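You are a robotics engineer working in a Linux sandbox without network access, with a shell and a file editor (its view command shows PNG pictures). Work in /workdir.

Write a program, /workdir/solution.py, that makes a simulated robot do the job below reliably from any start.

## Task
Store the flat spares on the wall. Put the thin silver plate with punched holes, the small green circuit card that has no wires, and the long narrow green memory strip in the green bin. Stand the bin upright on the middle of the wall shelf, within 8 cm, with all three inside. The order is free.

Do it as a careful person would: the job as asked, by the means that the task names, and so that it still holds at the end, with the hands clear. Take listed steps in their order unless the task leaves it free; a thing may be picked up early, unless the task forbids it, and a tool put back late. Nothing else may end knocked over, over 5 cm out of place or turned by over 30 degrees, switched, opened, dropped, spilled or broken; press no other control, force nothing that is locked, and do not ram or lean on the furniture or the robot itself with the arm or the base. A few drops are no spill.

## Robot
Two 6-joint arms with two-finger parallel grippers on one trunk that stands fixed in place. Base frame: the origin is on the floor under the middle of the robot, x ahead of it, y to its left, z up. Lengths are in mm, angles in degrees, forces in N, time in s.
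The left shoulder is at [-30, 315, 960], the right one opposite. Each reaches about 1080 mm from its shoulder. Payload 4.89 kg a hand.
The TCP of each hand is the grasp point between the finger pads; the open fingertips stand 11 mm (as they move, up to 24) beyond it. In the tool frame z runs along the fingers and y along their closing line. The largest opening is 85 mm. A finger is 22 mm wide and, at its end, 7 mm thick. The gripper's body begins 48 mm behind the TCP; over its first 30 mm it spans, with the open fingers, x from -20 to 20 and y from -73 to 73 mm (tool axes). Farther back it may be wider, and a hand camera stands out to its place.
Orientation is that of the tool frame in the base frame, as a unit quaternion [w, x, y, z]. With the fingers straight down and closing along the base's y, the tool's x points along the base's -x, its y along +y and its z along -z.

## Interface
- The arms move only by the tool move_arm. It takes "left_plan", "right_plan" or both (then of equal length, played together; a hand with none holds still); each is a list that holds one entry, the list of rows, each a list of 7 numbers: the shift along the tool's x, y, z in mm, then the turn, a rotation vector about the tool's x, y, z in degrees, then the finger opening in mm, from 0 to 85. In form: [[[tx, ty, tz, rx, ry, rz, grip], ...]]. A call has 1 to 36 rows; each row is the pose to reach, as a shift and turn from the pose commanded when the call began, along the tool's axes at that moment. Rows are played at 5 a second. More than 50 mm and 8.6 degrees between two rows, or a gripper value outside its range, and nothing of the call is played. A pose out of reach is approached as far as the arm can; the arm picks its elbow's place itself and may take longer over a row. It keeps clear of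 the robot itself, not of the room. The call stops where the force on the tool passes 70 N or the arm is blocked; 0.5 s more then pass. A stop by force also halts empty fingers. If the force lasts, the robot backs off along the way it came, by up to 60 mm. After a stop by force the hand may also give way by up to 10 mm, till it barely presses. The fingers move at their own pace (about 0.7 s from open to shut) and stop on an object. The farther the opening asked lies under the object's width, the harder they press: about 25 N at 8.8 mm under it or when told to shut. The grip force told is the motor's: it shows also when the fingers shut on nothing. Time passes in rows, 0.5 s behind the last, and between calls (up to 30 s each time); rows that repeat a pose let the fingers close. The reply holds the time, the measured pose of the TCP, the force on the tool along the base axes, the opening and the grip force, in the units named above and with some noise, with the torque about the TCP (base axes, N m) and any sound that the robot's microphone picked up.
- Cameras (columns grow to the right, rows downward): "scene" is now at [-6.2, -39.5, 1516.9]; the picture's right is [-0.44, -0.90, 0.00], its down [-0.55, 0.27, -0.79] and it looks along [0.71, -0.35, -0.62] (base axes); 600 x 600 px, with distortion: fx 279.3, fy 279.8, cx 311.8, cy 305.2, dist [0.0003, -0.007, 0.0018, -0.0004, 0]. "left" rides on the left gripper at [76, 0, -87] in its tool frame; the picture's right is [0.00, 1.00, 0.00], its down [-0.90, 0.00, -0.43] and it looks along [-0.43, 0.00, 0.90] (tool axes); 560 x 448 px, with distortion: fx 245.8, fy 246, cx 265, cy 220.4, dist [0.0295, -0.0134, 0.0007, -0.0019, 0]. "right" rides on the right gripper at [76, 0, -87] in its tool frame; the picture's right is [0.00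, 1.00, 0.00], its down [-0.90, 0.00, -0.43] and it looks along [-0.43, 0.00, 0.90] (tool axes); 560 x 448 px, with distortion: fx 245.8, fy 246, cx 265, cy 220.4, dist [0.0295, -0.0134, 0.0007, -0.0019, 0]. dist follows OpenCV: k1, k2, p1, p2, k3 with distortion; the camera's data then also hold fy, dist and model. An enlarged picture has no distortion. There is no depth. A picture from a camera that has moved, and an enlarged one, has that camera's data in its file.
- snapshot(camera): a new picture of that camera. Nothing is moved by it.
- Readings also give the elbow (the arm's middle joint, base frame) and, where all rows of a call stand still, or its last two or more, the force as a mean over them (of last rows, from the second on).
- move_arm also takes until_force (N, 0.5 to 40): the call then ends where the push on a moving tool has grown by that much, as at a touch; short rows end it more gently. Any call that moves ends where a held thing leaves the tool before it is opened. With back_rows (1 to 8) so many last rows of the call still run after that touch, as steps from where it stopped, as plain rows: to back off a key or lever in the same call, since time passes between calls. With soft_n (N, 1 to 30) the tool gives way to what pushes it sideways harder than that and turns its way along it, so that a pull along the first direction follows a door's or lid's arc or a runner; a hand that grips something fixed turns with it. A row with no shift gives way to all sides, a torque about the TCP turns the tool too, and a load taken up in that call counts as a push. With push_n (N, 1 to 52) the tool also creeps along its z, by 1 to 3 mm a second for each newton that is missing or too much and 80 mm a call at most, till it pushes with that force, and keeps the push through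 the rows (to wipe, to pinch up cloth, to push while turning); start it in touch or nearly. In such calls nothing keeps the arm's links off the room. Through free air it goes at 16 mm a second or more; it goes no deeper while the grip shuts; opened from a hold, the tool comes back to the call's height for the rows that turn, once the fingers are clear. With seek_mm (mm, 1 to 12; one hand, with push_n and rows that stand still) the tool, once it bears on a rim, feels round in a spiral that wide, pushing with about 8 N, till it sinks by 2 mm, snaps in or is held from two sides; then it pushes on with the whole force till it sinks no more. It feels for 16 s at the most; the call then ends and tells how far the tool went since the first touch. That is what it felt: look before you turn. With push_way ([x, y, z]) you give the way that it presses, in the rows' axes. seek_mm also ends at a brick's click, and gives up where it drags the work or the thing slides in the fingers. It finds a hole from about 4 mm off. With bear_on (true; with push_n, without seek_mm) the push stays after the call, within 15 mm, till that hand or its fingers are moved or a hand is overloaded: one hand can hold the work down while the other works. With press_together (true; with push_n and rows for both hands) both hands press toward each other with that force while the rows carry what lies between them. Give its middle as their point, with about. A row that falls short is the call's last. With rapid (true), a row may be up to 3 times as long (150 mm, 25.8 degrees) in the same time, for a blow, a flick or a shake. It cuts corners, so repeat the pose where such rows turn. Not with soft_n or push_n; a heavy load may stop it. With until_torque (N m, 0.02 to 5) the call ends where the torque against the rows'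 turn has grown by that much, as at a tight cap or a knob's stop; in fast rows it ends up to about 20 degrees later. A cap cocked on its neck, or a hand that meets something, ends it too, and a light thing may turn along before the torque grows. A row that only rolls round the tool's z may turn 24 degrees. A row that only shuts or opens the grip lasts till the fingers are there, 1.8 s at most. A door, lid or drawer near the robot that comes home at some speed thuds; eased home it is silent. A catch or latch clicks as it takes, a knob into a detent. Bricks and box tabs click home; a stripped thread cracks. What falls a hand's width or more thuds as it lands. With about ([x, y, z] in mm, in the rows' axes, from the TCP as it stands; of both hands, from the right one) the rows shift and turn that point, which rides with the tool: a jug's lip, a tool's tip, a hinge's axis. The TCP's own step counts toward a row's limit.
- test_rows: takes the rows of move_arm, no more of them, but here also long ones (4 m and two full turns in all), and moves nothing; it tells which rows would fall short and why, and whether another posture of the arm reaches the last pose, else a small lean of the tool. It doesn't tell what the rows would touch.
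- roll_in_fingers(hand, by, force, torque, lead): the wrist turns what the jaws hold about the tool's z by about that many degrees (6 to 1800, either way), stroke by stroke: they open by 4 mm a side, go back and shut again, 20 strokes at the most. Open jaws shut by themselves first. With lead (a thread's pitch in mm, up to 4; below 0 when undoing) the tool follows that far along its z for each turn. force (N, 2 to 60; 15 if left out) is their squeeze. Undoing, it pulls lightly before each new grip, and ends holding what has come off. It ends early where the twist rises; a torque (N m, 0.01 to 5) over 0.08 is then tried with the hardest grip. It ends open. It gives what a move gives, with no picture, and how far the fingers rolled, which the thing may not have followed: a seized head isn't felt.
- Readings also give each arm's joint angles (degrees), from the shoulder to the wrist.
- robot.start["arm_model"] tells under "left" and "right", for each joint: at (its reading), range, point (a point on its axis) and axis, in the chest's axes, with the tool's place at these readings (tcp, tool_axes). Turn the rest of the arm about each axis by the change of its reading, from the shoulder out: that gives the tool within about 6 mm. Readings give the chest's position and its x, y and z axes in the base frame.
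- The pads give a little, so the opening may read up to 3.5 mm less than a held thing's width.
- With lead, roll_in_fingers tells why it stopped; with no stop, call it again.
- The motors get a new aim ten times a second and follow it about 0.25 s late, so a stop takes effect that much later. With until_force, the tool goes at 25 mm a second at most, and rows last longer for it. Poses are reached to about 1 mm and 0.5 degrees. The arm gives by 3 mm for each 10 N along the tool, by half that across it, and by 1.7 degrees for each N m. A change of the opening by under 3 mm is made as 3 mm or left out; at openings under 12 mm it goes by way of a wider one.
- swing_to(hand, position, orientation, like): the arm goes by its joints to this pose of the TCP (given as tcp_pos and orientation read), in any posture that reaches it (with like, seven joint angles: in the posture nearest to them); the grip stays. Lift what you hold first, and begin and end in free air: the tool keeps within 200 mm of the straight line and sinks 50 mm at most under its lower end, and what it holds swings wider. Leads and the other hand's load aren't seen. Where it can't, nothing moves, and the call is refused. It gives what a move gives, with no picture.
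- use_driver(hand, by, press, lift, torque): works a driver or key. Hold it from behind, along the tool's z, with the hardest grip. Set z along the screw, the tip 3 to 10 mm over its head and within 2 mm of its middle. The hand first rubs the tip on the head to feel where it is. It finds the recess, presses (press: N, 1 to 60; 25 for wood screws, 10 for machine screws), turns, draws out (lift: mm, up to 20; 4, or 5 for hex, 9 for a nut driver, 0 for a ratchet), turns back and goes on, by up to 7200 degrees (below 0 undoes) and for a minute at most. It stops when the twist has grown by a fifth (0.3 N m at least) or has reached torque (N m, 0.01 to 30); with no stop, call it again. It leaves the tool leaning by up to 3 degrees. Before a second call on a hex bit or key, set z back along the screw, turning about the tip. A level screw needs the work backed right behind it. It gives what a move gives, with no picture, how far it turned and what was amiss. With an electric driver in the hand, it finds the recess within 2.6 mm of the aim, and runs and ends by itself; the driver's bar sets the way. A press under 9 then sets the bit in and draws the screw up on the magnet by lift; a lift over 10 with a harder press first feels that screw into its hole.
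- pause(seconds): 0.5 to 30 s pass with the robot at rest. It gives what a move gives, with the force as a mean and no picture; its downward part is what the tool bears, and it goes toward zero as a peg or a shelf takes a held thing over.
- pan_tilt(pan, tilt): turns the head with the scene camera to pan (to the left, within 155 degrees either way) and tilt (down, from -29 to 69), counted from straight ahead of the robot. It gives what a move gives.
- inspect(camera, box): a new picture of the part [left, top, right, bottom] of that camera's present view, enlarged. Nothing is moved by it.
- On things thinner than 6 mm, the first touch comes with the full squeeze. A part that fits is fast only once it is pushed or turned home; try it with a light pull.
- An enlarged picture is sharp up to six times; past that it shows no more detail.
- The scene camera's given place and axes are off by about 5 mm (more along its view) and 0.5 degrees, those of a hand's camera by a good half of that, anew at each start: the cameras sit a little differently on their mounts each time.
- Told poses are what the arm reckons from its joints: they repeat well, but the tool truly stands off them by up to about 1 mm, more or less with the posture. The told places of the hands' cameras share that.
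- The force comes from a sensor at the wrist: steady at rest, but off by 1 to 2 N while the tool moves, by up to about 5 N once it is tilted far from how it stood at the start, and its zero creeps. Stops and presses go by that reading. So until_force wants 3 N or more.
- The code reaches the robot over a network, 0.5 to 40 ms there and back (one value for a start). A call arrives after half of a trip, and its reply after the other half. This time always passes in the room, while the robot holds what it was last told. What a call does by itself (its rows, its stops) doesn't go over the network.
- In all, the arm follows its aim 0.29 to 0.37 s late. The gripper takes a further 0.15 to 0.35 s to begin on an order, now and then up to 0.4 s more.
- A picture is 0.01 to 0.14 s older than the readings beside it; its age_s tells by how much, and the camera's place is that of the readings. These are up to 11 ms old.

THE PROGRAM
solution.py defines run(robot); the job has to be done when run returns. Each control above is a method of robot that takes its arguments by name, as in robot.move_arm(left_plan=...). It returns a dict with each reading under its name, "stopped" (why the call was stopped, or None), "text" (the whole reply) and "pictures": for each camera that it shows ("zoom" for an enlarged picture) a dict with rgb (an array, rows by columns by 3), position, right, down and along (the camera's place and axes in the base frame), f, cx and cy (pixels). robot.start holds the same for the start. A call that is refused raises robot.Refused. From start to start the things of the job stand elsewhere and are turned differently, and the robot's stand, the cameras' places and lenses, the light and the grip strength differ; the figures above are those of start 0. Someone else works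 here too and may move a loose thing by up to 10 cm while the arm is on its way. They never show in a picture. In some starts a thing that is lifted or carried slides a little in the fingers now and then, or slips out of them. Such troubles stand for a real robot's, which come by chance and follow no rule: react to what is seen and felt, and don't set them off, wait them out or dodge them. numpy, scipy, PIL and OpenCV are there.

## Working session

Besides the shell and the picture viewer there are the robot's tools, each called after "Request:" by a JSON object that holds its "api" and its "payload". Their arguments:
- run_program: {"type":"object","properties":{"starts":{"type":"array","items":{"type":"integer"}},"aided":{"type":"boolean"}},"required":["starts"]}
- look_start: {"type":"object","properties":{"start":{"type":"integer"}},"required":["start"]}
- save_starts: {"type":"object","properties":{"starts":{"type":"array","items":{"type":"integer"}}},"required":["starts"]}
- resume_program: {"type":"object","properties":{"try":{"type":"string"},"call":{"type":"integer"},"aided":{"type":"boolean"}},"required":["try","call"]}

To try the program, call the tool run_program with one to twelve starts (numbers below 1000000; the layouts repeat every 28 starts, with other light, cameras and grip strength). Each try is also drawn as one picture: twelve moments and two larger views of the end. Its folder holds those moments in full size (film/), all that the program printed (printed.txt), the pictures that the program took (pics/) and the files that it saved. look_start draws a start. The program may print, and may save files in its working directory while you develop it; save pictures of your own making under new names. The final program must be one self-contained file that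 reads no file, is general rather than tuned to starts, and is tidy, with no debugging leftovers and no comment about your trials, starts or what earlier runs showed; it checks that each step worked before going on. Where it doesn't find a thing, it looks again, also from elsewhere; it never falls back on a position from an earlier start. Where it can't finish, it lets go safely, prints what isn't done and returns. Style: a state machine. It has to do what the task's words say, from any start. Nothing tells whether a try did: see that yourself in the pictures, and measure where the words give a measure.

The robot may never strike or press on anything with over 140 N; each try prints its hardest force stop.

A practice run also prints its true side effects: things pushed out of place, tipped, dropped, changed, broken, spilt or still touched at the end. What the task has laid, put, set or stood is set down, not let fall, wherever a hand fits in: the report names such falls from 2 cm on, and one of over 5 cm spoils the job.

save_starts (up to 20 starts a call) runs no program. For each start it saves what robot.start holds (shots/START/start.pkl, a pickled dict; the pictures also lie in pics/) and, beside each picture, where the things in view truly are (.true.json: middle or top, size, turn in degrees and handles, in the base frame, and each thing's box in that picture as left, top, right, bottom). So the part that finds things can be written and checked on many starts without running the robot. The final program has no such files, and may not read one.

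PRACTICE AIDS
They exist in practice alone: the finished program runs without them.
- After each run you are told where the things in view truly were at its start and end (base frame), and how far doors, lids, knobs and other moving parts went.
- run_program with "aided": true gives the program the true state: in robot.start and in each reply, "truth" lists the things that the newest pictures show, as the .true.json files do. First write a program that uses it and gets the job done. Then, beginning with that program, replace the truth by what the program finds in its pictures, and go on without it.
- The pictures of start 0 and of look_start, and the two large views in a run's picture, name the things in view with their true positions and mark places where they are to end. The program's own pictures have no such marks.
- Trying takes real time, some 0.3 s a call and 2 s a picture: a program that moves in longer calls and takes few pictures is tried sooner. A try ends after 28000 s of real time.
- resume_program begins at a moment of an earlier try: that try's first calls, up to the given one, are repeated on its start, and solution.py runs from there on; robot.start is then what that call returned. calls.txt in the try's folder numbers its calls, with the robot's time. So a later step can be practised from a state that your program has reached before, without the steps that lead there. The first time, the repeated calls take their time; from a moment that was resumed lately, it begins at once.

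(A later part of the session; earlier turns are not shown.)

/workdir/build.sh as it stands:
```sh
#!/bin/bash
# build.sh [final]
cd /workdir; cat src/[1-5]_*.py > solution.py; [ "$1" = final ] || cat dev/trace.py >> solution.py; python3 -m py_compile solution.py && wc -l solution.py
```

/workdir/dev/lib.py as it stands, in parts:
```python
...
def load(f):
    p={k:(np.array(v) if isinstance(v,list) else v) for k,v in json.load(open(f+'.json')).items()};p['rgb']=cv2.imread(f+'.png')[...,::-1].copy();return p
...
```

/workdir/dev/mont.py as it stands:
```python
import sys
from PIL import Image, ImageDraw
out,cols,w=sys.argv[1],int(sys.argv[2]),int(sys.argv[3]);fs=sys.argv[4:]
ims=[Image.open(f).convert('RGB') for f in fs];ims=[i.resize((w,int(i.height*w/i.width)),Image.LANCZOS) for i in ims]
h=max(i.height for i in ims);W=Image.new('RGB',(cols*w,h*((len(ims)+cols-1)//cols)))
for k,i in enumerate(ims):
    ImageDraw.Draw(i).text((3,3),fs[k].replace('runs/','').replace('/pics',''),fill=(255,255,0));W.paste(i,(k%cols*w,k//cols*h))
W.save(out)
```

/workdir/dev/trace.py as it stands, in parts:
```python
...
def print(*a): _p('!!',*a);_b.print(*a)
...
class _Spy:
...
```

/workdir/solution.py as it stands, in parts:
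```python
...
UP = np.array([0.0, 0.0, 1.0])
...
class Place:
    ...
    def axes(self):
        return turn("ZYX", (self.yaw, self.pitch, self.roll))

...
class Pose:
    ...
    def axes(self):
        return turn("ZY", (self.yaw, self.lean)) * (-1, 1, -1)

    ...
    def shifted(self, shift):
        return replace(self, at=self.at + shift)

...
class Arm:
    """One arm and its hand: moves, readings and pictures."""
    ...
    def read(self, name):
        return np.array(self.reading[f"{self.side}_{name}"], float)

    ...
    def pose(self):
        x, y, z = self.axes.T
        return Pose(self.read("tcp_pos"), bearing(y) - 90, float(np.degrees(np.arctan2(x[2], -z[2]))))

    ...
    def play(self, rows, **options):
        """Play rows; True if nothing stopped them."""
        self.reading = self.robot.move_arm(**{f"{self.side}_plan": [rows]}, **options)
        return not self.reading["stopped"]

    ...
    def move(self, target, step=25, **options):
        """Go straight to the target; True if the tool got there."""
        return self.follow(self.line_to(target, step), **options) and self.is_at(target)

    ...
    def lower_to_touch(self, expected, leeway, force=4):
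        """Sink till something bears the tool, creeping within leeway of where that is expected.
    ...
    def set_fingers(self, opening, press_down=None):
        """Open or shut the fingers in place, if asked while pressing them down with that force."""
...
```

Request:
{"api": "run_program", "payload": {"starts": [4000,4001,4002,4003,4004,4005,4006,4007,4008,4009,4010,4011]}}

```text
start 4000: the program ran to its end; ended at 331 s after 153 calls; force stops 0; side effects: none; picture: runs/043_start4000/film.png
truly, at the start (base frame, mm): port plate middle [775.0, -86.0, 761.0], turned -120.0 degrees; board bin middle [608.0, -353.0, 802.0], turned -45.0 degrees; scrap card middle [453.0, -471.0, 766.0], turned -109.0 degrees; memory module middle [380.0, -414.0, 761.0], turned -137.0 degrees; parts shelf top [934.0, -693.0, 1198.0], turned -135.0 degrees
truly, at the end (base frame, mm): port plate middle [928.0, -701.0, 1203.0], turned -47.0 degrees; board bin middle [932.0, -695.0, 1240.0], turned -46.0 degrees; scrap card middle [909.0, -717.0, 1214.0], turned 46.0 degrees; memory module middle [938.0, -690.0, 1206.0], turned -135.0 degrees
truly, parts that move: supply rocker switch turns from -11 (shut) to 11 (open) degrees: -11 at the start, -11 to -11 on the way, -11 at the end; supply fan wheel turns from 0 (shut) to 360 (open) degrees: 0 at the start, 0 to 0 on the way, 0 at the end
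Done: all three spares are in the bin on the shelf.

start 4001: the program ran to its end; ended at 302 s after 134 calls; force stops 0; side effects: none; picture: runs/043_start4001/film.png
truly, at the start (base frame, mm): port plate middle [469.0, 72.0, 761.0], turned -123.0 degrees; board bin middle [380.0, -120.0, 802.0], turned 0.0 degrees; scrap card middle [456.0, -327.0, 766.0], turned 169.0 degrees; memory module middle [296.0, -319.0, 761.0], turned 112.0 degrees; parts shelf top [850.0, -130.0, 1198.0], turned -90.0 degrees
truly, at the end (base frame, mm): port plate middle [847.0, -128.0, 1203.0], turned -180.0 degrees; board bin middle [849.0, -133.0, 1240.0], turned 0.0 degrees; scrap card middle [851.0, -101.0, 1214.0], turned -89.0 degrees; memory module middle [851.0, -146.0, 1206.0], turned 90.0 degrees
truly, parts that move: supply rocker switch turns from -11 (shut) to 11 (open) degrees: -11 at the start, -11 to -11 on the way, -11 at the end; compact computer power key slides from 0 (shut) to 3 (open) mm: -0 at the start, -0 to -0 on the way, -0 at the end
Done: all three spares are in the bin on the shelf.

start 4002: the program ran to its end; ended at 372 s after 170 calls; force stops 0; side effects: none; picture: runs/043_start4002/film.png
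truly, at the start (base frame, mm): port plate middle [340.0, 212.0, 761.0], turned 61.0 degrees; board bin middle [380.0, -120.0, 802.0], turned 0.0 degrees; scrap card middle [451.0, -463.0, 766.0], turned -14.0 degrees; memory module middle [352.0, -343.0, 761.0], turned 172.0 degrees; parts shelf top [850.0, -130.0, 1198.0], turned -90.0 degrees
truly, at the end (base frame, mm): port plate middle [851.0, -127.0, 1203.0], turned 0.0 degrees; board bin middle [851.0, -130.0, 1240.0], turned 0.0 degrees; scrap card middle [853.0, -96.0, 1214.0], turned -90.0 degrees; memory module middle [853.0, -142.0, 1206.0], turned 89.0 degrees
truly, parts that move: supply rocker switch turns from -11 (shut) to 11 (open) degrees: -11 at the start, -11 to -11 on the way, -11 at the end; compact computer power key slides from 0 (shut) to 3 (open) mm: -0 at the start, -0 to -0 on the way, -0 at the end
The circuit card slipped out of the fingers.
Done: all three spares are in the bin on the shelf.

start 4003: the program ran to its end; ended at 350 s after 162 calls; force stops 0; side effects: none; picture: runs/043_start4003/film.png
truly, at the start (base frame, mm): port plate middle [423.0, 122.0, 761.0], turned 80.0 degrees; board bin middle [380.0, -120.0, 802.0], turned 0.0 degrees; scrap card middle [428.0, -467.0, 766.0], turned 154.0 degrees; memory module middle [362.0, -360.0, 761.0], turned -54.0 degrees; parts shelf top [850.0, -130.0, 1198.0], turned -90.0 degrees
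truly, at the end (base frame, mm): port plate middle [848.0, -128.0, 1203.0], turned 179.0 degrees; board bin middle [848.0, -129.0, 1240.0], turned 0.0 degrees; scrap card middle [850.0, -97.0, 1211.0], turned -91.0 degrees; memory module middle [850.0, -141.0, 1216.0], turned -90.0 degrees
truly, parts that move: supply rocker switch turns from -11 (shut) to 11 (open) degrees: -11 at the start, -11 to -11 on the way, -11 at the end; compact computer power key slides from 0 (shut) to 3 (open) mm: -0 at the start, -0 to -0 on the way, -0 at the end
The memory strip lies where no hand gets at it; it is left for later.
Done: all three spares are in the bin on the shelf.

start 4004: the program ran to its end; ended at 400 s after 188 calls; force stops 0; side effects: none; picture: runs/043_start4004/film.png
truly, at the start (base frame, mm): port plate middle [827.0, -63.0, 761.0], turned -88.0 degrees; board bin middle [608.0, -353.0, 802.0], turned -45.0 degrees; scrap card middle [275.0, -555.0, 766.0], turned -130.0 degrees; memory module middle [376.0, -738.0, 761.0], turned 41.0 degrees; parts shelf top [934.0, -693.0, 1198.0], turned -135.0 degrees
truly, at the end (base frame, mm): port plate middle [921.0, -668.0, 1203.0], turned 149.0 degrees; board bin middle [929.0, -693.0, 1240.0], turned -46.0 degrees; scrap card middle [946.0, -640.0, 1214.0], turned -124.0 degrees; memory module middle [925.0, -675.0, 1206.0], turned -122.0 degrees; parts shelf top [934.0, -693.0, 1198.0], turned -135.0 degrees
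truly, parts that move: supply rocker switch turns from -11 (shut) to 11 (open) degrees: -11 at the start, -11 to -11 on the way, -11 at the end; scrap scale tare button slides from 0 (shut) to 2 (open) mm: -0 at the start, -0 to -0 on the way, -0 at the end; supply fan wheel turns from 0 (shut) to 360 (open) degrees: 0 at the start, 0 to 0 on the way, 0 at the end
The silver plate slipped out of the fingers.
The circuit card slipped out of the fingers.
Done: all three spares are in the bin on the shelf.

start 4005: the program ran to its end; ended at 514 s after 251 calls; force stops 0; side effects: none; picture: runs/043_start4005/film.png
truly, at the start (base frame, mm): port plate middle [401.0, 150.0, 761.0], turned -86.0 degrees; board bin middle [430.0, -170.0, 802.0], turned 0.0 degrees; scrap card middle [334.0, -469.0, 766.0], turned -7.0 degrees; memory module middle [323.0, -369.0, 761.0], turned 143.0 degrees; parts shelf top [900.0, -180.0, 1198.0], turned -90.0 degrees
truly, at the end (base frame, mm): port plate middle [898.0, -176.0, 1203.0], turned -179.0 degrees; board bin middle [898.0, -181.0, 1240.0], turned 1.0 degrees; scrap card middle [897.0, -149.0, 1214.0], turned -91.0 degrees; memory module middle [900.0, -189.0, 1206.0], turned 91.0 degrees
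truly, parts that move: supply rocker switch turns from -11 (shut) to 11 (open) degrees: -11 at the start, -11 to -11 on the way, -11 at the end; ctrl key slides from 0 (shut) to 4 (open) mm: -0 at the start, -0 to -0 on the way, -0 at the end; shift key slides from 0 (shut) to 4 (open) mm: -0 at the start, -0 to -0 on the way, -0 at the end; caps key slides from 0 (shut) to 4 (open) mm: -0 at the start, -0 to -0 on the way, -0 at the end; sys key slides from 0 (shut) to 4 (open) mm: -0 at the start, -0 to -0 on the way, -0 at the end; tab key slides from 0 (shut) to 4 (open) mm: -0 at the start, -0 to -0 on the way, -0 at the end; tick key slides from 0 (shut) to 4 (open) mm: -0 at the start, -0 to -0 on the way, -0 at the end; a key slides from 0 (shut) to 4 (open) mm: -0 at the start, -0 to -0 on the way, -0 at the end
The silver plate slipped out of the fingers.
The memory strip slipped out of the fingers.
The circuit card slipped out of the fingers.
Done: all three spares are in the bin on the shelf.

start 4006: the program ran to its end; ended at 382 s after 176 calls; force stops 0; side effects: none; picture: runs/043_start4006/film.png
truly, at the start (base frame, mm): port plate middle [406.0, 2.0, 761.0], turned -120.0 degrees; board bin middle [380.0, -220.0, 802.0], turned 0.0 degrees; scrap card middle [454.0, -533.0, 766.0], turned -139.0 degrees; memory module middle [406.0, -666.0, 761.0], turned -13.0 degrees; parts shelf top [850.0, -230.0, 1198.0], turned -90.0 degrees
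truly, at the end (base frame, mm): port plate middle [843.0, -234.0, 1203.0], turned -180.0 degrees; board bin middle [846.0, -235.0, 1240.0], turned 0.0 degrees; scrap card middle [850.0, -277.0, 1214.0], turned -89.0 degrees; memory module middle [851.0, -229.0, 1206.0], turned -90.0 degrees
truly, parts that move: supply rocker switch turns from -11 (shut) to 11 (open) degrees: -11 at the start, -11 to -11 on the way, -11 at the end; ctrl key slides from 0 (shut) to 4 (open) mm: -0 at the start, -0 to -0 on the way, -0 at the end; shift key slides from 0 (shut) to 4 (open) mm: -0 at the start, -0 to -0 on the way, -0 at the end; caps key slides from 0 (shut) to 4 (open) mm: -0 at the start, -0 to -0 on the way, -0 at the end; tab key slides from 0 (shut) to 4 (open) mm: -0 at the start, -0 to -0 on the way, -0 at the end; tick key slides from 0 (shut) to 4 (open) mm: -0 at the start, -0 to -0 on the way, -0 at the end; esc key slides from 0 (shut) to 4 (open) mm: -0 at the start, -0 to -0 on the way, -0 at the end; sys key slides from 0 (shut) to 4 (open) mm: -0 at the start, -0 to -0 on the way, -0 at the end
The circuit card slipped out of the fingers.
Done: all three spares are in the bin on the shelf.

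start 4007: the program ran to its end; ended at 277 s after 124 calls; force stops 0; side effects: none; picture: runs/043_start4007/film.png
truly, at the start (base frame, mm): port plate middle [522.0, 85.0, 761.0], turned 160.0 degrees; board bin middle [430.0, -170.0, 802.0], turned 0.0 degrees; scrap card middle [506.0, -331.0, 766.0], turned 158.0 degrees; memory module middle [412.0, -454.0, 761.0], turned 16.0 degrees; parts shelf top [900.0, -180.0, 1198.0], turned -90.0 degrees
truly, at the end (base frame, mm): port plate middle [899.0, -179.0, 1203.0], turned -179.0 degrees; board bin middle [899.0, -179.0, 1240.0], turned 1.0 degrees; scrap card middle [898.0, -147.0, 1214.0], turned -89.0 degrees; memory module middle [901.0, -186.0, 1206.0], turned -89.0 degrees; parts shelf top [900.0, -180.0, 1198.0], turned -90.0 degrees
truly, parts that move: supply rocker switch turns from -11 (shut) to 11 (open) degrees: -11 at the start, -11 to -11 on the way, -11 at the end
Done: all three spares are in the bin on the shelf.

start 4008: the program ran to its end; ended at 275 s after 124 calls; force stops 0; side effects: none; picture: runs/043_start4008/film.png
truly, at the start (base frame, mm): port plate middle [423.0, 99.0, 761.0], turned 33.0 degrees; board bin middle [430.0, -170.0, 802.0], turned 0.0 degrees; scrap card middle [391.0, -616.0, 766.0], turned 93.0 degrees; memory module middle [379.0, -505.0, 761.0], turned 37.0 degrees; parts shelf top [900.0, -180.0, 1198.0], turned -90.0 degrees
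truly, at the end (base frame, mm): port plate middle [901.0, -187.0, 1203.0], turned -180.0 degrees; board bin middle [899.0, -183.0, 1240.0], turned 0.0 degrees; scrap card middle [900.0, -214.0, 1214.0], turned 91.0 degrees; memory module middle [898.0, -170.0, 1206.0], turned -90.0 degrees
truly, parts that move: supply rocker switch turns from -11 (shut) to 11 (open) degrees: -11 at the start, -11 to -11 on the way, -11 at the end
Done: all three spares are in the bin on the shelf.

start 4009: the program ran to its end; ended at 617 s after 297 calls; force stops 0; side effects: none; picture: runs/043_start4009/film.png
truly, at the start (base frame, mm): port plate middle [375.0, 209.0, 761.0], turned 153.0 degrees; board bin middle [430.0, -170.0, 802.0], turned 0.0 degrees; scrap card middle [357.0, -352.0, 766.0], turned -141.0 degrees; memory module middle [335.0, -494.0, 761.0], turned -1.0 degrees; parts shelf top [900.0, -180.0, 1198.0], turned -90.0 degrees
truly, at the end (base frame, mm): port plate middle [905.0, -183.0, 1203.0], turned 180.0 degrees; board bin middle [900.0, -187.0, 1240.0], turned 0.0 degrees; scrap card middle [903.0, -152.0, 1214.0], turned -89.0 degrees; memory module middle [903.0, -201.0, 1206.0], turned -90.0 degrees
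truly, parts that move: supply rocker switch turns from -11 (shut) to 11 (open) degrees: -11 at the start, -11 to -11 on the way, -11 at the end; scrap scale tare button slides from 0 (shut) to 2 (open) mm: -0 at the start, -0 to -0 on the way, -0 at the end; supply fan wheel turns from 0 (shut) to 360 (open) degrees: 0 at the start, 0 to 0 on the way, 0 at the end; ctrl key slides from 0 (shut) to 4 (open) mm: -0 at the start, -0 to -0 on the way, -0 at the end; shift key slides from 0 (shut) to 4 (open) mm: -0 at the start, -0 to -0 on the way, -0 at the end; caps key slides from 0 (shut) to 4 (open) mm: -0 at the start, -0 to -0 on the way, -0 at the end; sys key slides from 0 (shut) to 4 (open) mm: -0 at the start, -0 to -0 on the way, -0 at the end; tab key slides from 0 (shut) to 4 (open) mm: -0 at the start, -0 to -0 on the way, -0 at the end
The silver plate slipped out of the fingers.
The silver plate slipped out of the fingers.
The silver plate slipped out of the fingers.
The circuit card slipped out of the fingers.
The bin slipped out of the fingers.
Done: all three spares are in the bin on the shelf.

start 4010: the program ran to its end; ended at 295 s after 133 calls; force stops 0; side effects: none; picture: runs/043_start4010/film.png
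truly, at the start (base frame, mm): port plate middle [443.0, 155.0, 761.0], turned 135.0 degrees; board bin middle [430.0, -170.0, 802.0], turned 0.0 degrees; scrap card middle [465.0, -406.0, 766.0], turned -105.0 degrees; memory module middle [333.0, -500.0, 761.0], turned -67.0 degrees; parts shelf top [900.0, -180.0, 1198.0], turned -90.0 degrees
truly, at the end (base frame, mm): port plate middle [900.0, -176.0, 1203.0], turned -1.0 degrees; board bin middle [900.0, -180.0, 1240.0], turned 0.0 degrees; scrap card middle [901.0, -137.0, 1214.0], turned 90.0 degrees; memory module middle [903.0, -192.0, 1206.0], turned 90.0 degrees; parts shelf top [900.0, -180.0, 1198.0], turned -90.0 degrees
truly, parts that move: supply rocker switch turns from -11 (shut) to 11 (open) degrees: -11 at the start, -11 to -11 on the way, -11 at the end; supply fan wheel turns from 0 (shut) to 360 (open) degrees: 0 at the start, 0 to 0 on the way, 0 at the end
Done: all three spares are in the bin on the shelf.

start 4011: the program ran to its end; ended at 341 s after 156 calls; force stops 1, the hardest at 70 N; side effects: none; picture: runs/043_start4011/film.png
truly, at the start (base frame, mm): port plate middle [442.0, 84.0, 761.0], turned 128.0 degrees; board bin middle [430.0, -170.0, 802.0], turned 0.0 degrees; scrap card middle [449.0, -399.0, 766.0], turned -23.0 degrees; memory module middle [345.0, -406.0, 761.0], turned 63.0 degrees; parts shelf top [900.0, -180.0, 1198.0], turned -90.0 degrees
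truly, at the end (base frame, mm): port plate middle [899.0, -177.0, 1203.0], turned -1.0 degrees; board bin middle [896.0, -179.0, 1240.0], turned 0.0 degrees; scrap card middle [893.0, -145.0, 1214.0], turned -93.0 degrees; memory module middle [890.0, -192.0, 1206.0], turned 91.0 degrees
truly, parts that move: supply rocker switch turns from -11 (shut) to 11 (open) degrees: -11 at the start, -11 to -11 on the way, -11 at the end; supply fan wheel turns from 0 (shut) to 360 (open) degrees: 0 at the start, 0 to 0 on the way, 0 at the end; compact computer power key slides from 0 (shut) to 3 (open) mm: -0 at the start, -0 to -0 on the way, -0 at the end
Done: all three spares are in the bin on the shelf.
```

```bash
cd /workdir && cat runs/043_start4011/printed.txt; head -3 runs/043_start4011/calls.txt; grep -i "stop\|force" runs/043_start4011/calls.txt; awk '{printf "%s:%s%s ", $1,$2,substr($4,1,1)}' runs/043_start4011/calls.txt | fold -w 200; echo; python3 dev/mont.py /tmp/m.png 6 260 $(ls runs/043_start4011/pics/*.png | sed -n 6,35p)
```

```text
Done: all three spares are in the bin on the shelf.
1 5.4 s move_arm
2 5.5 s test_rows
3 7.7 s move_arm
1:5.4m 2:5.5t 3:7.7m 4:7.8s 5:12.2m 6:13.3p 7:13.3s 8:23.9t 9:29.4m 10:29.5s 11:30.8t 12:32.9m 13:32.9s 14:34.7t 15:35.8m 16:45.1m 17:47.9m 18:49.6m 19:51.7m 20:52.5t 21:53.8m 22:53.8s 23:55.9t 24:56.
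8t 25:58.3m 26:58.3s 27:60.3t 28:62.0m 29:71.5m 30:75.7m 31:80.6m 32:82.3m 33:84.4m 34:84.4t 35:86.1m 36:86.1s 37:87.0t 38:88.1m 39:95.2m 40:97.8m 41:97.9t 42:102.8m 43:102.8t 44:106.1m 45:106.1s 46:1
07.5m 47:117.5m 48:118.6m 49:120.3m 50:122.4m 51:122.5t 52:125.8m 53:125.8s 54:126.4t 55:128.7m 56:128.8s 57:129.6t 58:132.1m 59:132.2s 60:133.2t 61:134.4m 62:141.9m 63:144.2m 64:148.7m 65:150.4m 66:1
52.4m 67:152.5t 68:153.6m 69:153.6s 70:154.3t 71:155.4m 72:162.4m 73:164.3m 74:164.4t 75:169.5m 76:169.5t 77:172.8m 78:172.8s 79:174.5m 80:183.8m 81:184.9m 82:186.6m 83:188.7m 84:188.7t 85:192.0m 86:1
92.1s 87:192.7t 88:195.1m 89:195.1s 90:196.3t 91:198.7m 92:198.7s 93:200.0t 94:203.3m 95:203.4s 96:203.7t 97:205.4m 98:205.4s 99:206.7t 100:209.8m 101:209.8s 102:211.4t 103:212.5m 104:220.3m 105:223.2
m 106:228.9m 107:230.6m 108:232.7m 109:232.8t 110:238.3m 111:238.3s 112:239.8t 113:241.5m 114:249.2m 115:252.4m 116:254.5m 117:256.1m 118:258.3m 119:258.3t 120:260.0m 121:260.0s 122:260.7t 123:262.4m 
124:269.7m 125:271.6m 126:271.7t 127:276.6m 128:276.7t 129:279.8m 130:279.8s 131:281.0m 132:289.6m 133:290.6m 134:292.2m 135:294.2m 136:294.3t 137:297.6m 138:297.6s 139:298.2t 140:299.7m 141:299.7s 14
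2:305.6t 143:308.4m 144:308.4s 145:312.5m 146:314.4m 147:318.5m 148:322.4m 149:324.5m 150:329.5m 151:331.2m 152:333.5m 153:333.6t 154:336.6m 155:336.6s 156:340.6m 
```

View /tmp/m.png

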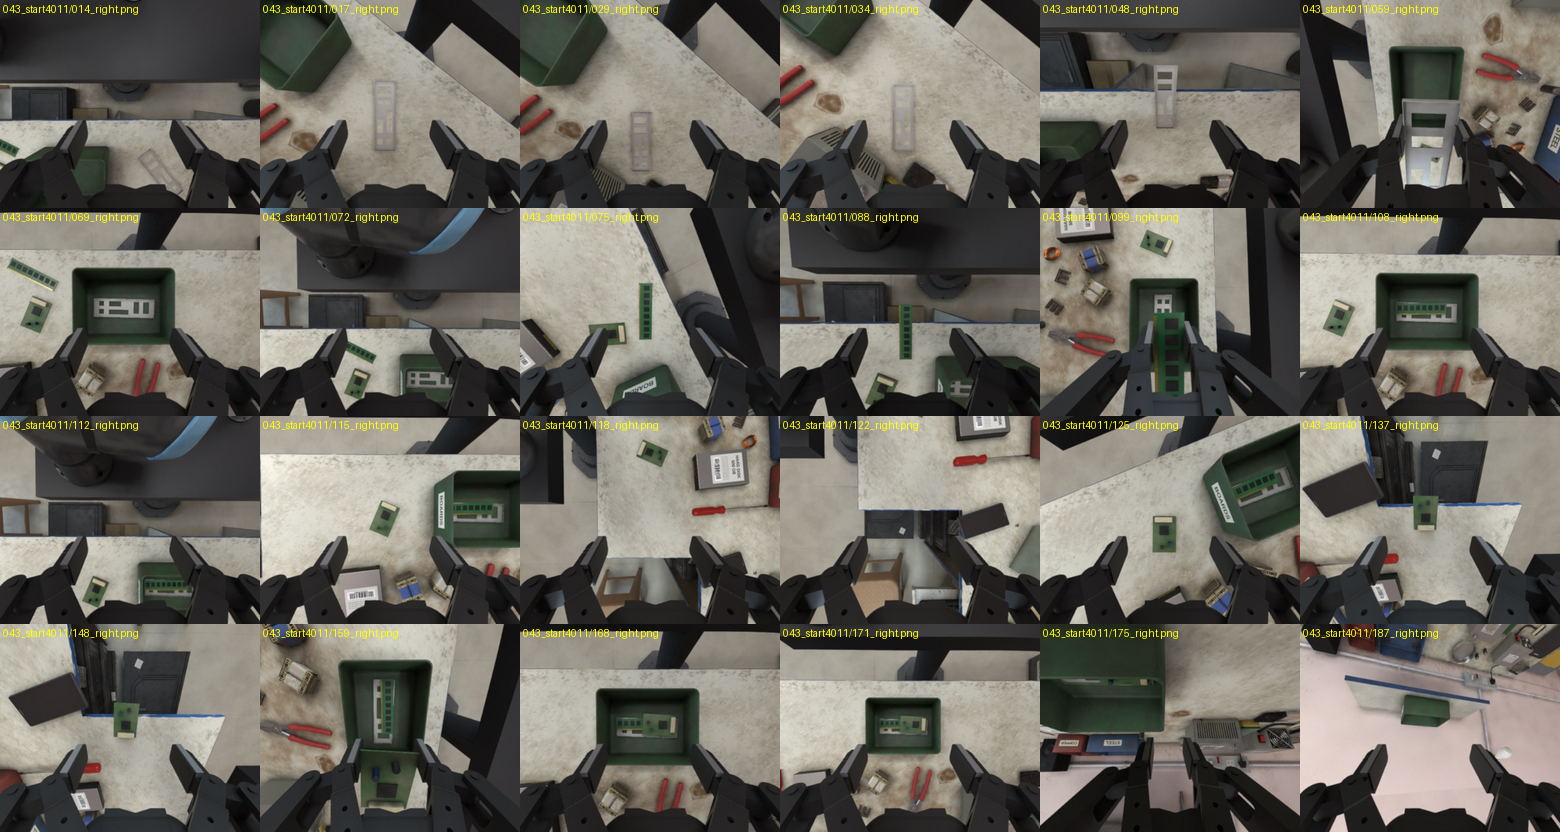

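```bash
cd /workdir && cp solution.py /tmp/final_v9.py && cat > dev/resume_peek.py <<'EOF'

def run(robot):
    _b.print([l for l in robot.start['text'].split('\n') if not l.startswith(('left','chest','head'))])
EOF
./build.sh && cat dev/resume_peek.py >> solution.py
```

```text
1764 solution.py
```

Request:
{"api": "resume_program", "payload": {"try": "043_start4011", "call": 17}}

```text
start 4011: the program ran to its end; ended at 48 s after 0 calls; force stops 0; side effects: none; picture: runs/044_start4011/film.png
truly, at the start (base frame, mm): port plate middle [442.0, 84.0, 761.0], turned 128.0 degrees; board bin middle [430.0, -170.0, 802.0], turned 0.0 degrees; scrap card middle [449.0, -399.0, 766.0], turned -23.0 degrees; memory module middle [345.0, -406.0, 761.0], turned 63.0 degrees; parts shelf top [900.0, -180.0, 1198.0], turned -90.0 degrees
truly, at the end (base frame, mm): port plate middle [519.0, 137.0, 761.0], turned 128.0 degrees; board bin middle [430.0, -170.0, 802.0], turned 0.0 degrees; scrap card middle [449.0, -399.0, 766.0], turned -23.0 degrees; memory module middle [345.0, -406.0, 761.0], turned 63.0 degrees; parts shelf top [900.0, -180.0, 1198.0], turned -90.0 degrees; thumb screw middle [642.0, 150.0, 849.0], turned -90.0 degrees; dead supply board middle [695.0, 100.0, 792.0], turned -90.0 degrees; supply hood middle [700.0, 100.0, 804.0], turned -90.0 degrees; dead power supply middle [695.0, 100.0, 801.0], turned -90.0 degrees; sponge middle [690.0, 220.0, 776.0]; dust brush middle [600.0, 330.0, 768.0], turned -86.0 degrees; pliers middle [654.0, -128.0, 768.0], turned -15.0 degrees; sleeved loom middle [689.0, 346.0, 768.0]; choke core middle [606.0, -247.0, 778.0], turned -125.0 degrees; supply rocker switch middle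 [724.0, 316.0, 806.0], turned to -11.0 degrees (shut -11.0, open 11.0); copper coil middle [616.0, -239.0, 778.0], turned -125.0 degrees
truly, parts that move: supply rocker switch turns from -11 (shut) to 11 (open) degrees: -11 at the start, -11 to -11 on the way, -11 at the end
['time: 47.9', 'right_tcp_pos: [434.7, 85.1, 784.7]', 'right_orientation: [-0.203, -0.321, 0.922, -0.072]', 'right_ft_force: [0.1, -1.0, -1.1]', 'right_mean force: [0.3, 0.11, 6.13]', 'right_wrist_torque: [-0.01, 0.04, -0.02]', 'right_gripper_width: 43.2', 'right_finger_force: 0.2', 'right_joint angles: [40.7, 44.5, 0.0, 79.0, 98.7, 89.1, 2.2]', 'right_elbow: [281.0, -220.0, 1263.1]', "right joints allow a turn about the tool's z of: [170.0, -170.0]", 'stopped in row 6 (right hand): the held thing left the tool; the commanded pose is now the measured one']
```

Request:
{"api": "resume_program", "payload": {"try": "043_start4011", "call": 30}}

```text
start 4011: the program ran to its end; ended at 76 s after 0 calls; force stops 0; side effects: port plate is still touched; picture: runs/045_start4011/film.png
truly, at the start (base frame, mm): port plate middle [442.0, 84.0, 761.0], turned 128.0 degrees; board bin middle [430.0, -170.0, 802.0], turned 0.0 degrees; scrap card middle [449.0, -399.0, 766.0], turned -23.0 degrees; memory module middle [345.0, -406.0, 761.0], turned 63.0 degrees; parts shelf top [900.0, -180.0, 1198.0], turned -90.0 degrees
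truly, at the end (base frame, mm): port plate middle [515.0, 140.0, 761.0], turned 128.0 degrees; board bin middle [430.0, -170.0, 802.0], turned 0.0 degrees; scrap card middle [449.0, -399.0, 766.0], turned -23.0 degrees; memory module middle [345.0, -406.0, 761.0], turned 63.0 degrees; parts shelf top [900.0, -180.0, 1198.0], turned -90.0 degrees; board screw middle [658.0, 48.0, 766.0], turned -90.0 degrees; dead supply board middle [695.0, 100.0, 792.0], turned -90.0 degrees; supply hood middle [700.0, 100.0, 804.0], turned -90.0 degrees; sponge middle [690.0, 220.0, 776.0]; dust brush middle [600.0, 330.0, 768.0], turned -86.0 degrees; dead power supply middle [695.0, 100.0, 801.0], turned -90.0 degrees; sleeved loom middle [689.0, 346.0, 768.0]; supply rocker switch middle [724.0, 316.0, 806.0], turned to -11.0 degrees (shut -11.0, open 11.0); mended supply connector middle [675.0, 410.0, 765.0], turned 0.0 degrees; start bridge middle [675.0, 430.0, 765.0], turned 0.0 degrees; supply fan wheel middle [743.0, 389.0, 803.0], turned to 0.0 degrees (shut 0.0, open 360.0)
truly, parts that move: supply rocker switch turns from -11 (shut) to 11 (open) degrees: -11 at the start, -11 to -11 on the way, -11 at the end; supply fan wheel turns from 0 (shut) to 360 (open) degrees: 0 at the start, 0 to 0 on the way, 0 at the end; scrap scale tare button slides from 0 (shut) to 2 (open) mm: -0 at the start, -0 to -0 on the way, -0 at the end
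['time: 75.7', 'right_tcp_pos: [511.6, 138.0, 784.2]', 'right_orientation: [-0.199, -0.318, 0.924, -0.069]', 'right_ft_force: [2.0, -0.2, 4.5]', 'right_mean force: [0.88, -0.65, 5.51]', 'right_wrist_torque: [0.01, 0.03, -0.03]', 'right_gripper_width: 48.0', 'right_finger_force: 27.7', 'right_joint angles: [40.0, 55.9, 0.0, 57.0, 88.6, 89.3, 1.8]', 'right_elbow: [325.0, -188.0, 1198.1]', "right joints allow a turn about the tool's z of: [170.0, -170.0]"]
```

Request:
{"api": "resume_program", "payload": {"try": "043_start4011", "call": 116}}

```text
start 4011: the program ran to its end; ended at 254 s after 0 calls; force stops 1, the hardest at 70 N; side effects: scrap card2 is still touched; picture: runs/046_start4011/film.png
truly, at the start (base frame, mm): port plate middle [442.0, 84.0, 761.0], turned 128.0 degrees; board bin middle [430.0, -170.0, 802.0], turned 0.0 degrees; scrap card middle [449.0, -399.0, 766.0], turned -23.0 degrees; memory module middle [345.0, -406.0, 761.0], turned 63.0 degrees; parts shelf top [900.0, -180.0, 1198.0], turned -90.0 degrees
truly, at the end (base frame, mm): port plate middle [433.0, -168.0, 765.0], turned -1.0 degrees; board bin middle [430.0, -170.0, 802.0], turned 0.0 degrees; scrap card middle [504.0, -710.0, 767.0], turned -93.0 degrees; memory module middle [424.0, -183.0, 768.0], turned 91.0 degrees; parts shelf top [900.0, -180.0, 1198.0], turned -90.0 degrees; mobile phone middle [662.0, -756.0, 765.0], turned -71.0 degrees; flat screwdriver middle [683.0, -570.0, 772.0], turned 5.0 degrees; hard disk middle [650.0, -455.0, 773.0], turned -84.0 degrees; heat sink middle [685.0, -795.0, 526.0], turned -96.0 degrees; steel cover middle [844.0, -868.0, 803.0], turned -30.0 degrees; compact computer power key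 middle [629.0, -773.0, 430.0], slid to -0.0 (shut 0.0, open 3.0); copper coil middle [623.0, -352.0, 778.0], turned -70.0 degrees; choke core middle [615.0, -342.0, 778.0], turned -70.0 degrees; copper coil middle [615.0, -329.0, 778.0], turned -70.0 degrees; copper winding middle [745.0, -365.0, 765.0], turned -50.0 degrees
truly, parts that move: supply rocker switch turns from -11 (shut) to 11 (open) degrees: -11 at the start, -11 to -11 on the way, -11 at the end; supply fan wheel turns from 0 (shut) to 360 (open) degrees: 0 at the start, 0 to 0 on the way, 0 at the end; shift key slides from 0 (shut) to 4 (open) mm: -0 at the start, -0 to -0 on the way, -0 at the end; compact computer power key slides from 0 (shut) to 3 (open) mm: -0 at the start, -0 to -0 on the way, -0 at the end
['time: 254.5', 'right_tcp_pos: [504.4, -712.4, 783.9]', 'right_orientation: [-0.153, -0.688, 0.693, -0.153]', 'right_ft_force: [-0.7, -0.2, -0.3]', 'right_wrist_torque: [0.03, -0.12, 0.03]', 'right_gripper_width: 54.8', 'right_finger_force: 25.2', 'right_joint angles: [-39.3, 29.0, 0.0, 126.4, 171.7, 109.1, -131.5]', 'right_elbow: [223.8, -545.2, 1332.0]', "right joints allow a turn about the tool's z of: [300.0, -40.0]", 'stops so far: 1, the hardest at 70 N']
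```

View /workdir/runs/043_start4011/film.png

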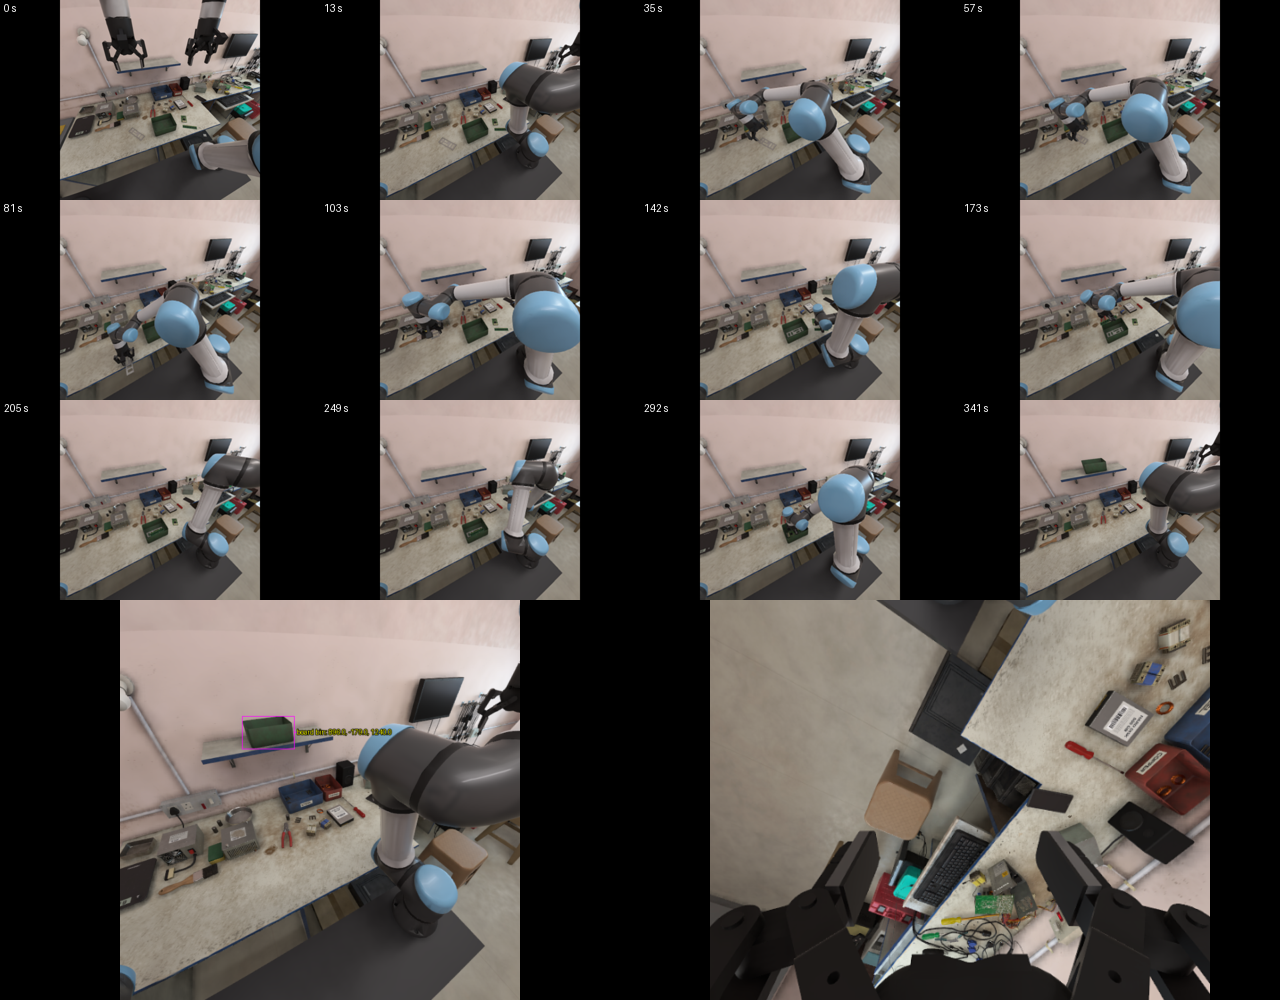

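Request:
{"api": "resume_program", "payload": {"try": "043_start4011", "call": 105}}

```text
start 4011: the program ran to its end; ended at 223 s after 0 calls; force stops 1, the hardest at 70 N; side effects: scrap card2 is still touched; picture: runs/047_start4011/film.png
truly, at the start (base frame, mm): port plate middle [442.0, 84.0, 761.0], turned 128.0 degrees; board bin middle [430.0, -170.0, 802.0], turned 0.0 degrees; scrap card middle [449.0, -399.0, 766.0], turned -23.0 degrees; memory module middle [345.0, -406.0, 761.0], turned 63.0 degrees; parts shelf top [900.0, -180.0, 1198.0], turned -90.0 degrees
truly, at the end (base frame, mm): port plate middle [433.0, -168.0, 765.0], turned -1.0 degrees; board bin middle [430.0, -170.0, 802.0], turned 0.0 degrees; scrap card middle [449.0, -394.0, 767.0], turned -23.0 degrees; memory module middle [424.0, -183.0, 768.0], turned 91.0 degrees; parts shelf top [900.0, -180.0, 1198.0], turned -90.0 degrees; choke core middle [615.0, -342.0, 778.0], turned -70.0 degrees; copper coil middle [615.0, -329.0, 778.0], turned -70.0 degrees; copper coil middle [623.0, -352.0, 778.0], turned -70.0 degrees; copper coil middle [602.0, -260.0, 778.0], turned -125.0 degrees; hard disk middle [650.0, -455.0, 773.0], turned -84.0 degrees; choke core middle [606.0, -247.0, 778.0], turned -125.0 degrees; copper coil middle [616.0, -239.0, 778.0], turned -125.0 degrees; flat screwdriver middle [683.0, -570.0, 772.0], turned 5.0 degrees; core offcut middle [715.0, -300.0, 763.0], turned 70.0 degrees; copper winding middle [745.0, -365.0, 765.0], turned -50.0 degrees; pliers middle [654.0, -128.0, 768.0], turned -15.0 degrees
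truly, parts that move: supply rocker switch turns from -11 (shut) to 11 (open) degrees: -11 at the start, -11 to -11 on the way, -11 at the end; supply fan wheel turns from 0 (shut) to 360 (open) degrees: 0 at the start, 0 to 0 on the way, 0 at the end
['time: 223.2', 'right_tcp_pos: [447.0, -393.1, 783.1]', 'right_orientation: [-0.209, 0.191, 0.958, 0.042]', 'right_ft_force: [2.6, -2.6, 4.5]', 'right_mean force: [1.38, -2.18, 5.88]', 'right_wrist_torque: [0.12, 0.06, -0.04]', 'right_gripper_width: 54.8', 'right_finger_force: 26.0', 'right_joint angles: [-17.6, 19.2, 0.0, 124.8, 119.4, 87.9, 4.6]', 'right_elbow: [195.0, -456.0, 1361.1]', "right joints allow a turn about the tool's z of: [170.0, -180.0]", 'stops so far: 1, the hardest at 70 N']
```

Request:
{"api": "resume_program", "payload": {"try": "043_start4011", "call": 47}}

```text
start 4011: the program ran to its end; ended at 118 s after 0 calls; force stops 0; side effects: port plate is still touched; board bin is still touched; picture: runs/048_start4011/film.png
truly, at the start (base frame, mm): port plate middle [442.0, 84.0, 761.0], turned 128.0 degrees; board bin middle [430.0, -170.0, 802.0], turned 0.0 degrees; scrap card middle [449.0, -399.0, 766.0], turned -23.0 degrees; memory module middle [345.0, -406.0, 761.0], turned 63.0 degrees; parts shelf top [900.0, -180.0, 1198.0], turned -90.0 degrees
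truly, at the end (base frame, mm): port plate middle [434.0, -170.0, 779.0], turned -2.0 degrees; board bin middle [430.0, -170.0, 802.0], turned 0.0 degrees; scrap card middle [449.0, -399.0, 766.0], turned -23.0 degrees; memory module middle [345.0, -406.0, 761.0], turned 63.0 degrees; parts shelf top [900.0, -180.0, 1198.0], turned -90.0 degrees; pliers middle [654.0, -128.0, 768.0], turned -15.0 degrees; copper coil middle [615.0, -329.0, 778.0], turned -70.0 degrees; copper coil middle [623.0, -352.0, 778.0], turned -70.0 degrees; old capacitor middle [770.0, -165.0, 778.0], turned -90.0 degrees; supply hood middle [700.0, 100.0, 804.0], turned -90.0 degrees; dead supply board middle [695.0, 100.0, 792.0], turned -90.0 degrees; dead power supply middle [695.0, 100.0, 801.0], turned -90.0 degrees; copper winding middle [745.0, -365.0, 765.0], turned -50.0 degrees; hard disk middle [650.0, -455.0, 773.0], turned -84.0 degrees; sponge middle [690.0, 220.0, 776.0]
truly, parts that move: supply rocker switch turns from -11 (shut) to 11 (open) degrees: -11 at the start, -11 to -11 on the way, -11 at the end; supply fan wheel turns from 0 (shut) to 360 (open) degrees: 0 at the start, 0 to 0 on the way, 0 at the end
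['time: 117.5', 'right_tcp_pos: [435.2, -126.1, 786.8]', 'right_orientation: [-0.049, 0.709, 0.702, 0.051]', 'right_ft_force: [0.0, -0.1, 1.0]', 'right_wrist_torque: [0.02, -0.01, -0.01]', 'right_gripper_width: 48.0', 'right_finger_force: 25.9', 'right_joint angles: [17.6, 19.2, 0.0, 130.9, 152.7, 82.3, 108.4]', 'right_elbow: [190.8, -371.2, 1361.0]', "right joints allow a turn about the tool's z of: [60.0, -280.0]", "stopped in row 18 (right hand): the force on the tool changed by as much as was asked; the commanded pose now lies on the row's line, as far along as the tool got"]
```

Request:
{"api": "resume_program", "payload": {"try": "043_start4011", "call": 63}}

```text
start 4011: the program ran to its end; ended at 144 s after 0 calls; force stops 1, the hardest at 70 N; side effects: memory1 is still touched; picture: runs/049_start4011/film.png
truly, at the start (base frame, mm): port plate middle [442.0, 84.0, 761.0], turned 128.0 degrees; board bin middle [430.0, -170.0, 802.0], turned 0.0 degrees; scrap card middle [449.0, -399.0, 766.0], turned -23.0 degrees; memory module middle [345.0, -406.0, 761.0], turned 63.0 degrees; parts shelf top [900.0, -180.0, 1198.0], turned -90.0 degrees
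truly, at the end (base frame, mm): port plate middle [433.0, -168.0, 765.0], turned -1.0 degrees; board bin middle [430.0, -170.0, 802.0], turned 0.0 degrees; scrap card middle [449.0, -399.0, 766.0], turned -23.0 degrees; memory module middle [340.0, -404.0, 762.0], turned 63.0 degrees; parts shelf top [900.0, -180.0, 1198.0], turned -90.0 degrees; choke core middle [615.0, -342.0, 778.0], turned -70.0 degrees; copper coil middle [615.0, -329.0, 778.0], turned -70.0 degrees; copper coil middle [623.0, -352.0, 778.0], turned -70.0 degrees; copper coil middle [602.0, -260.0, 778.0], turned -125.0 degrees; choke core middle [606.0, -247.0, 778.0], turned -125.0 degrees; hard disk middle [650.0, -455.0, 773.0], turned -84.0 degrees; copper coil middle [616.0, -239.0, 778.0], turned -125.0 degrees; flat screwdriver middle [683.0, -570.0, 772.0], turned 5.0 degrees; core offcut middle [715.0, -300.0, 763.0], turned 70.0 degrees; copper winding middle [745.0, -365.0, 765.0], turned -50.0 degrees; pliers middle [654.0, -128.0, 768.0], turned -15.0 degrees
['time: 144.2', 'right_tcp_pos: [337.2, -409.3, 785.8]', 'right_orientation: [-0.111, -0.517, 0.846, -0.068]', 'right_ft_force: [0.8, -0.5, 4.8]', 'right_mean force: [-0.47, -0.07, 6.34]', 'right_wrist_torque: [0.13, 0.08, -0.05]', 'right_gripper_width: 29.2', 'right_finger_force: 17.9', 'right_joint angles: [-13.2, 3.2, 0.0, 152.8, 152.4, 104.5, -75.6]', 'right_elbow: [85.0, -419.0, 1384.1]', "right joints allow a turn about the tool's z of: [250.0, -100.0]", 'stops so far: 1, the hardest at 70 N', 'stopped in row 5 (right hand): the force on the tool passed its limit at 70 N (the readings are from after the stop); the commanded pose is now the measured one']
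```

```bash
cd /workdir && grep -B3 -m1 "passed its limit" runs/*/trace.txt | cut -c1-220
```

```text
runs/015_start2/trace.txt-== choose_part circuit card cpu 17
runs/015_start2/trace.txt-== measure_shelf  cpu 17
runs/015_start2/trace.txt-     test r right hand would fall short: row 17 (row 17: joint 3 at its end (1 is at the shoulder); short by 11.0 mm and 1.0 degrees; no clear posture reaches the
runs/015_start2/trace.txt:     158 t264.6 r n17 [713.8, -190.8, 1056.5] F[-0.5, -0.7, 0.8] w85.3/0.0 stops so far: 1, the hardest at 70 N stopped in row 10 (right hand): the force on the tool passed its limit at 7
```

```bash
cd /workdir && cat > dev/resume_pinch.py <<'EOF'

import pickle as _pk
def run(robot):
    spy=_Spy(robot);now=robot.start
    spy.start=_pk.load(open('/workdir/shots/7/start.pkl','rb'))
    arm=Arm(spy,'right');arm.reading=now;arm.opening=46
    home=arm.pose;y=arm.axes[:,1]
    for variant in ('plain','steps'):
        out=[]
        for n in range(14):
            if variant=='plain': arm.set_fingers(25,press_down=4)
            else:
                arm.opening=25
                arm.play([[0.]*6+[float(g)] for g in (46,46,46,42,38,34,30,25,25,25)],push_n=4,push_way=(-UP@arm.axes).tolist())
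            out.append((('STOP' if 'limit' in (arm.reading['stopped'] or '') else (arm.reading['stopped'] or '')[:12]),float(arm.read('gripper_width')),float(arm.read('finger_force'))))
            arm.move(arm.pose.shifted(2*UP));arm.set_fingers(46)
            p=home.shifted(y*(0,-5,0,-6.5)[(n+1)%4])
            arm.move(p.shifted(6*UP));arm.lower_to_touch(p,6)
        _b.print(variant,out)
EOF
./build.sh && cat dev/resume_pinch.py >> solution.py
```

```text
1764 solution.py
```

Request:
{"api": "resume_program", "payload": {"try": "043_start4011", "call": 62}}

```text
start 4011: the program ran to its end; ended at 399 s after 140 calls; force stops 7, the hardest at 70 N; side effects: none; picture: runs/050_start4011/film.png
truly, at the start (base frame, mm): port plate middle [442.0, 84.0, 761.0], turned 128.0 degrees; board bin middle [430.0, -170.0, 802.0], turned 0.0 degrees; scrap card middle [449.0, -399.0, 766.0], turned -23.0 degrees; memory module middle [345.0, -406.0, 761.0], turned 63.0 degrees; parts shelf top [900.0, -180.0, 1198.0], turned -90.0 degrees
truly, at the end (base frame, mm): port plate middle [433.0, -168.0, 765.0], turned -1.0 degrees; board bin middle [430.0, -170.0, 802.0], turned 0.0 degrees; scrap card middle [449.0, -399.0, 766.0], turned -23.0 degrees; memory module middle [339.0, -414.0, 761.0], turned 63.0 degrees; parts shelf top [900.0, -180.0, 1198.0], turned -90.0 degrees; choke core middle [615.0, -342.0, 778.0], turned -70.0 degrees; copper coil middle [615.0, -329.0, 778.0], turned -70.0 degrees; copper coil middle [623.0, -352.0, 778.0], turned -70.0 degrees; copper coil middle [602.0, -260.0, 778.0], turned -125.0 degrees; choke core middle [606.0, -247.0, 778.0], turned -125.0 degrees; hard disk middle [650.0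, -455.0, 773.0], turned -84.0 degrees; copper coil middle [616.0, -239.0, 778.0], turned -125.0 degrees; flat screwdriver middle [683.0, -570.0, 772.0], turned 5.0 degrees; core offcut middle [715.0, -300.0, 763.0], turned 70.0 degrees; copper winding middle [745.0, -365.0, 765.0], turned -50.0 degrees; pliers middle [654.0, -128.0, 768.0], turned -15.0 degrees
plain [('STOP', 29.2, 17.4), ('', 29.2, 16.4), ('STOP', 29.2, 16.4), ('STOP', 28.8, 17.3), ('', 29.2, 17.2), ('', 28.8, 17.2), ('', 29.2, 16.7), ('STOP', 29.2, 17.1), ('', 29.2, 17.3), ('STOP', 29.2, 16.6), ('STOP', 29.2, 16.4), ('', 28.8, 16.1), ('', 29.2, 16.1), ('STOP', 29.2, 17.2)]
steps [('', 28.8, 17.5), ('', 28.8, 13.3), ('', 29.2, 17.8), ('', 29.2, 18.0), ('', 29.2, 17.8), ('', 28.8, 20.7), ('', 29.2, 20.2), ('', 29.2, 19.6), ('', 28.8, 18.0), ('', 28.8, 19.2), ('', 29.2, 20.3), ('', 29.2, 18.5), ('', 29.2, 18.2), ('', 29.2, 16.4)]
```

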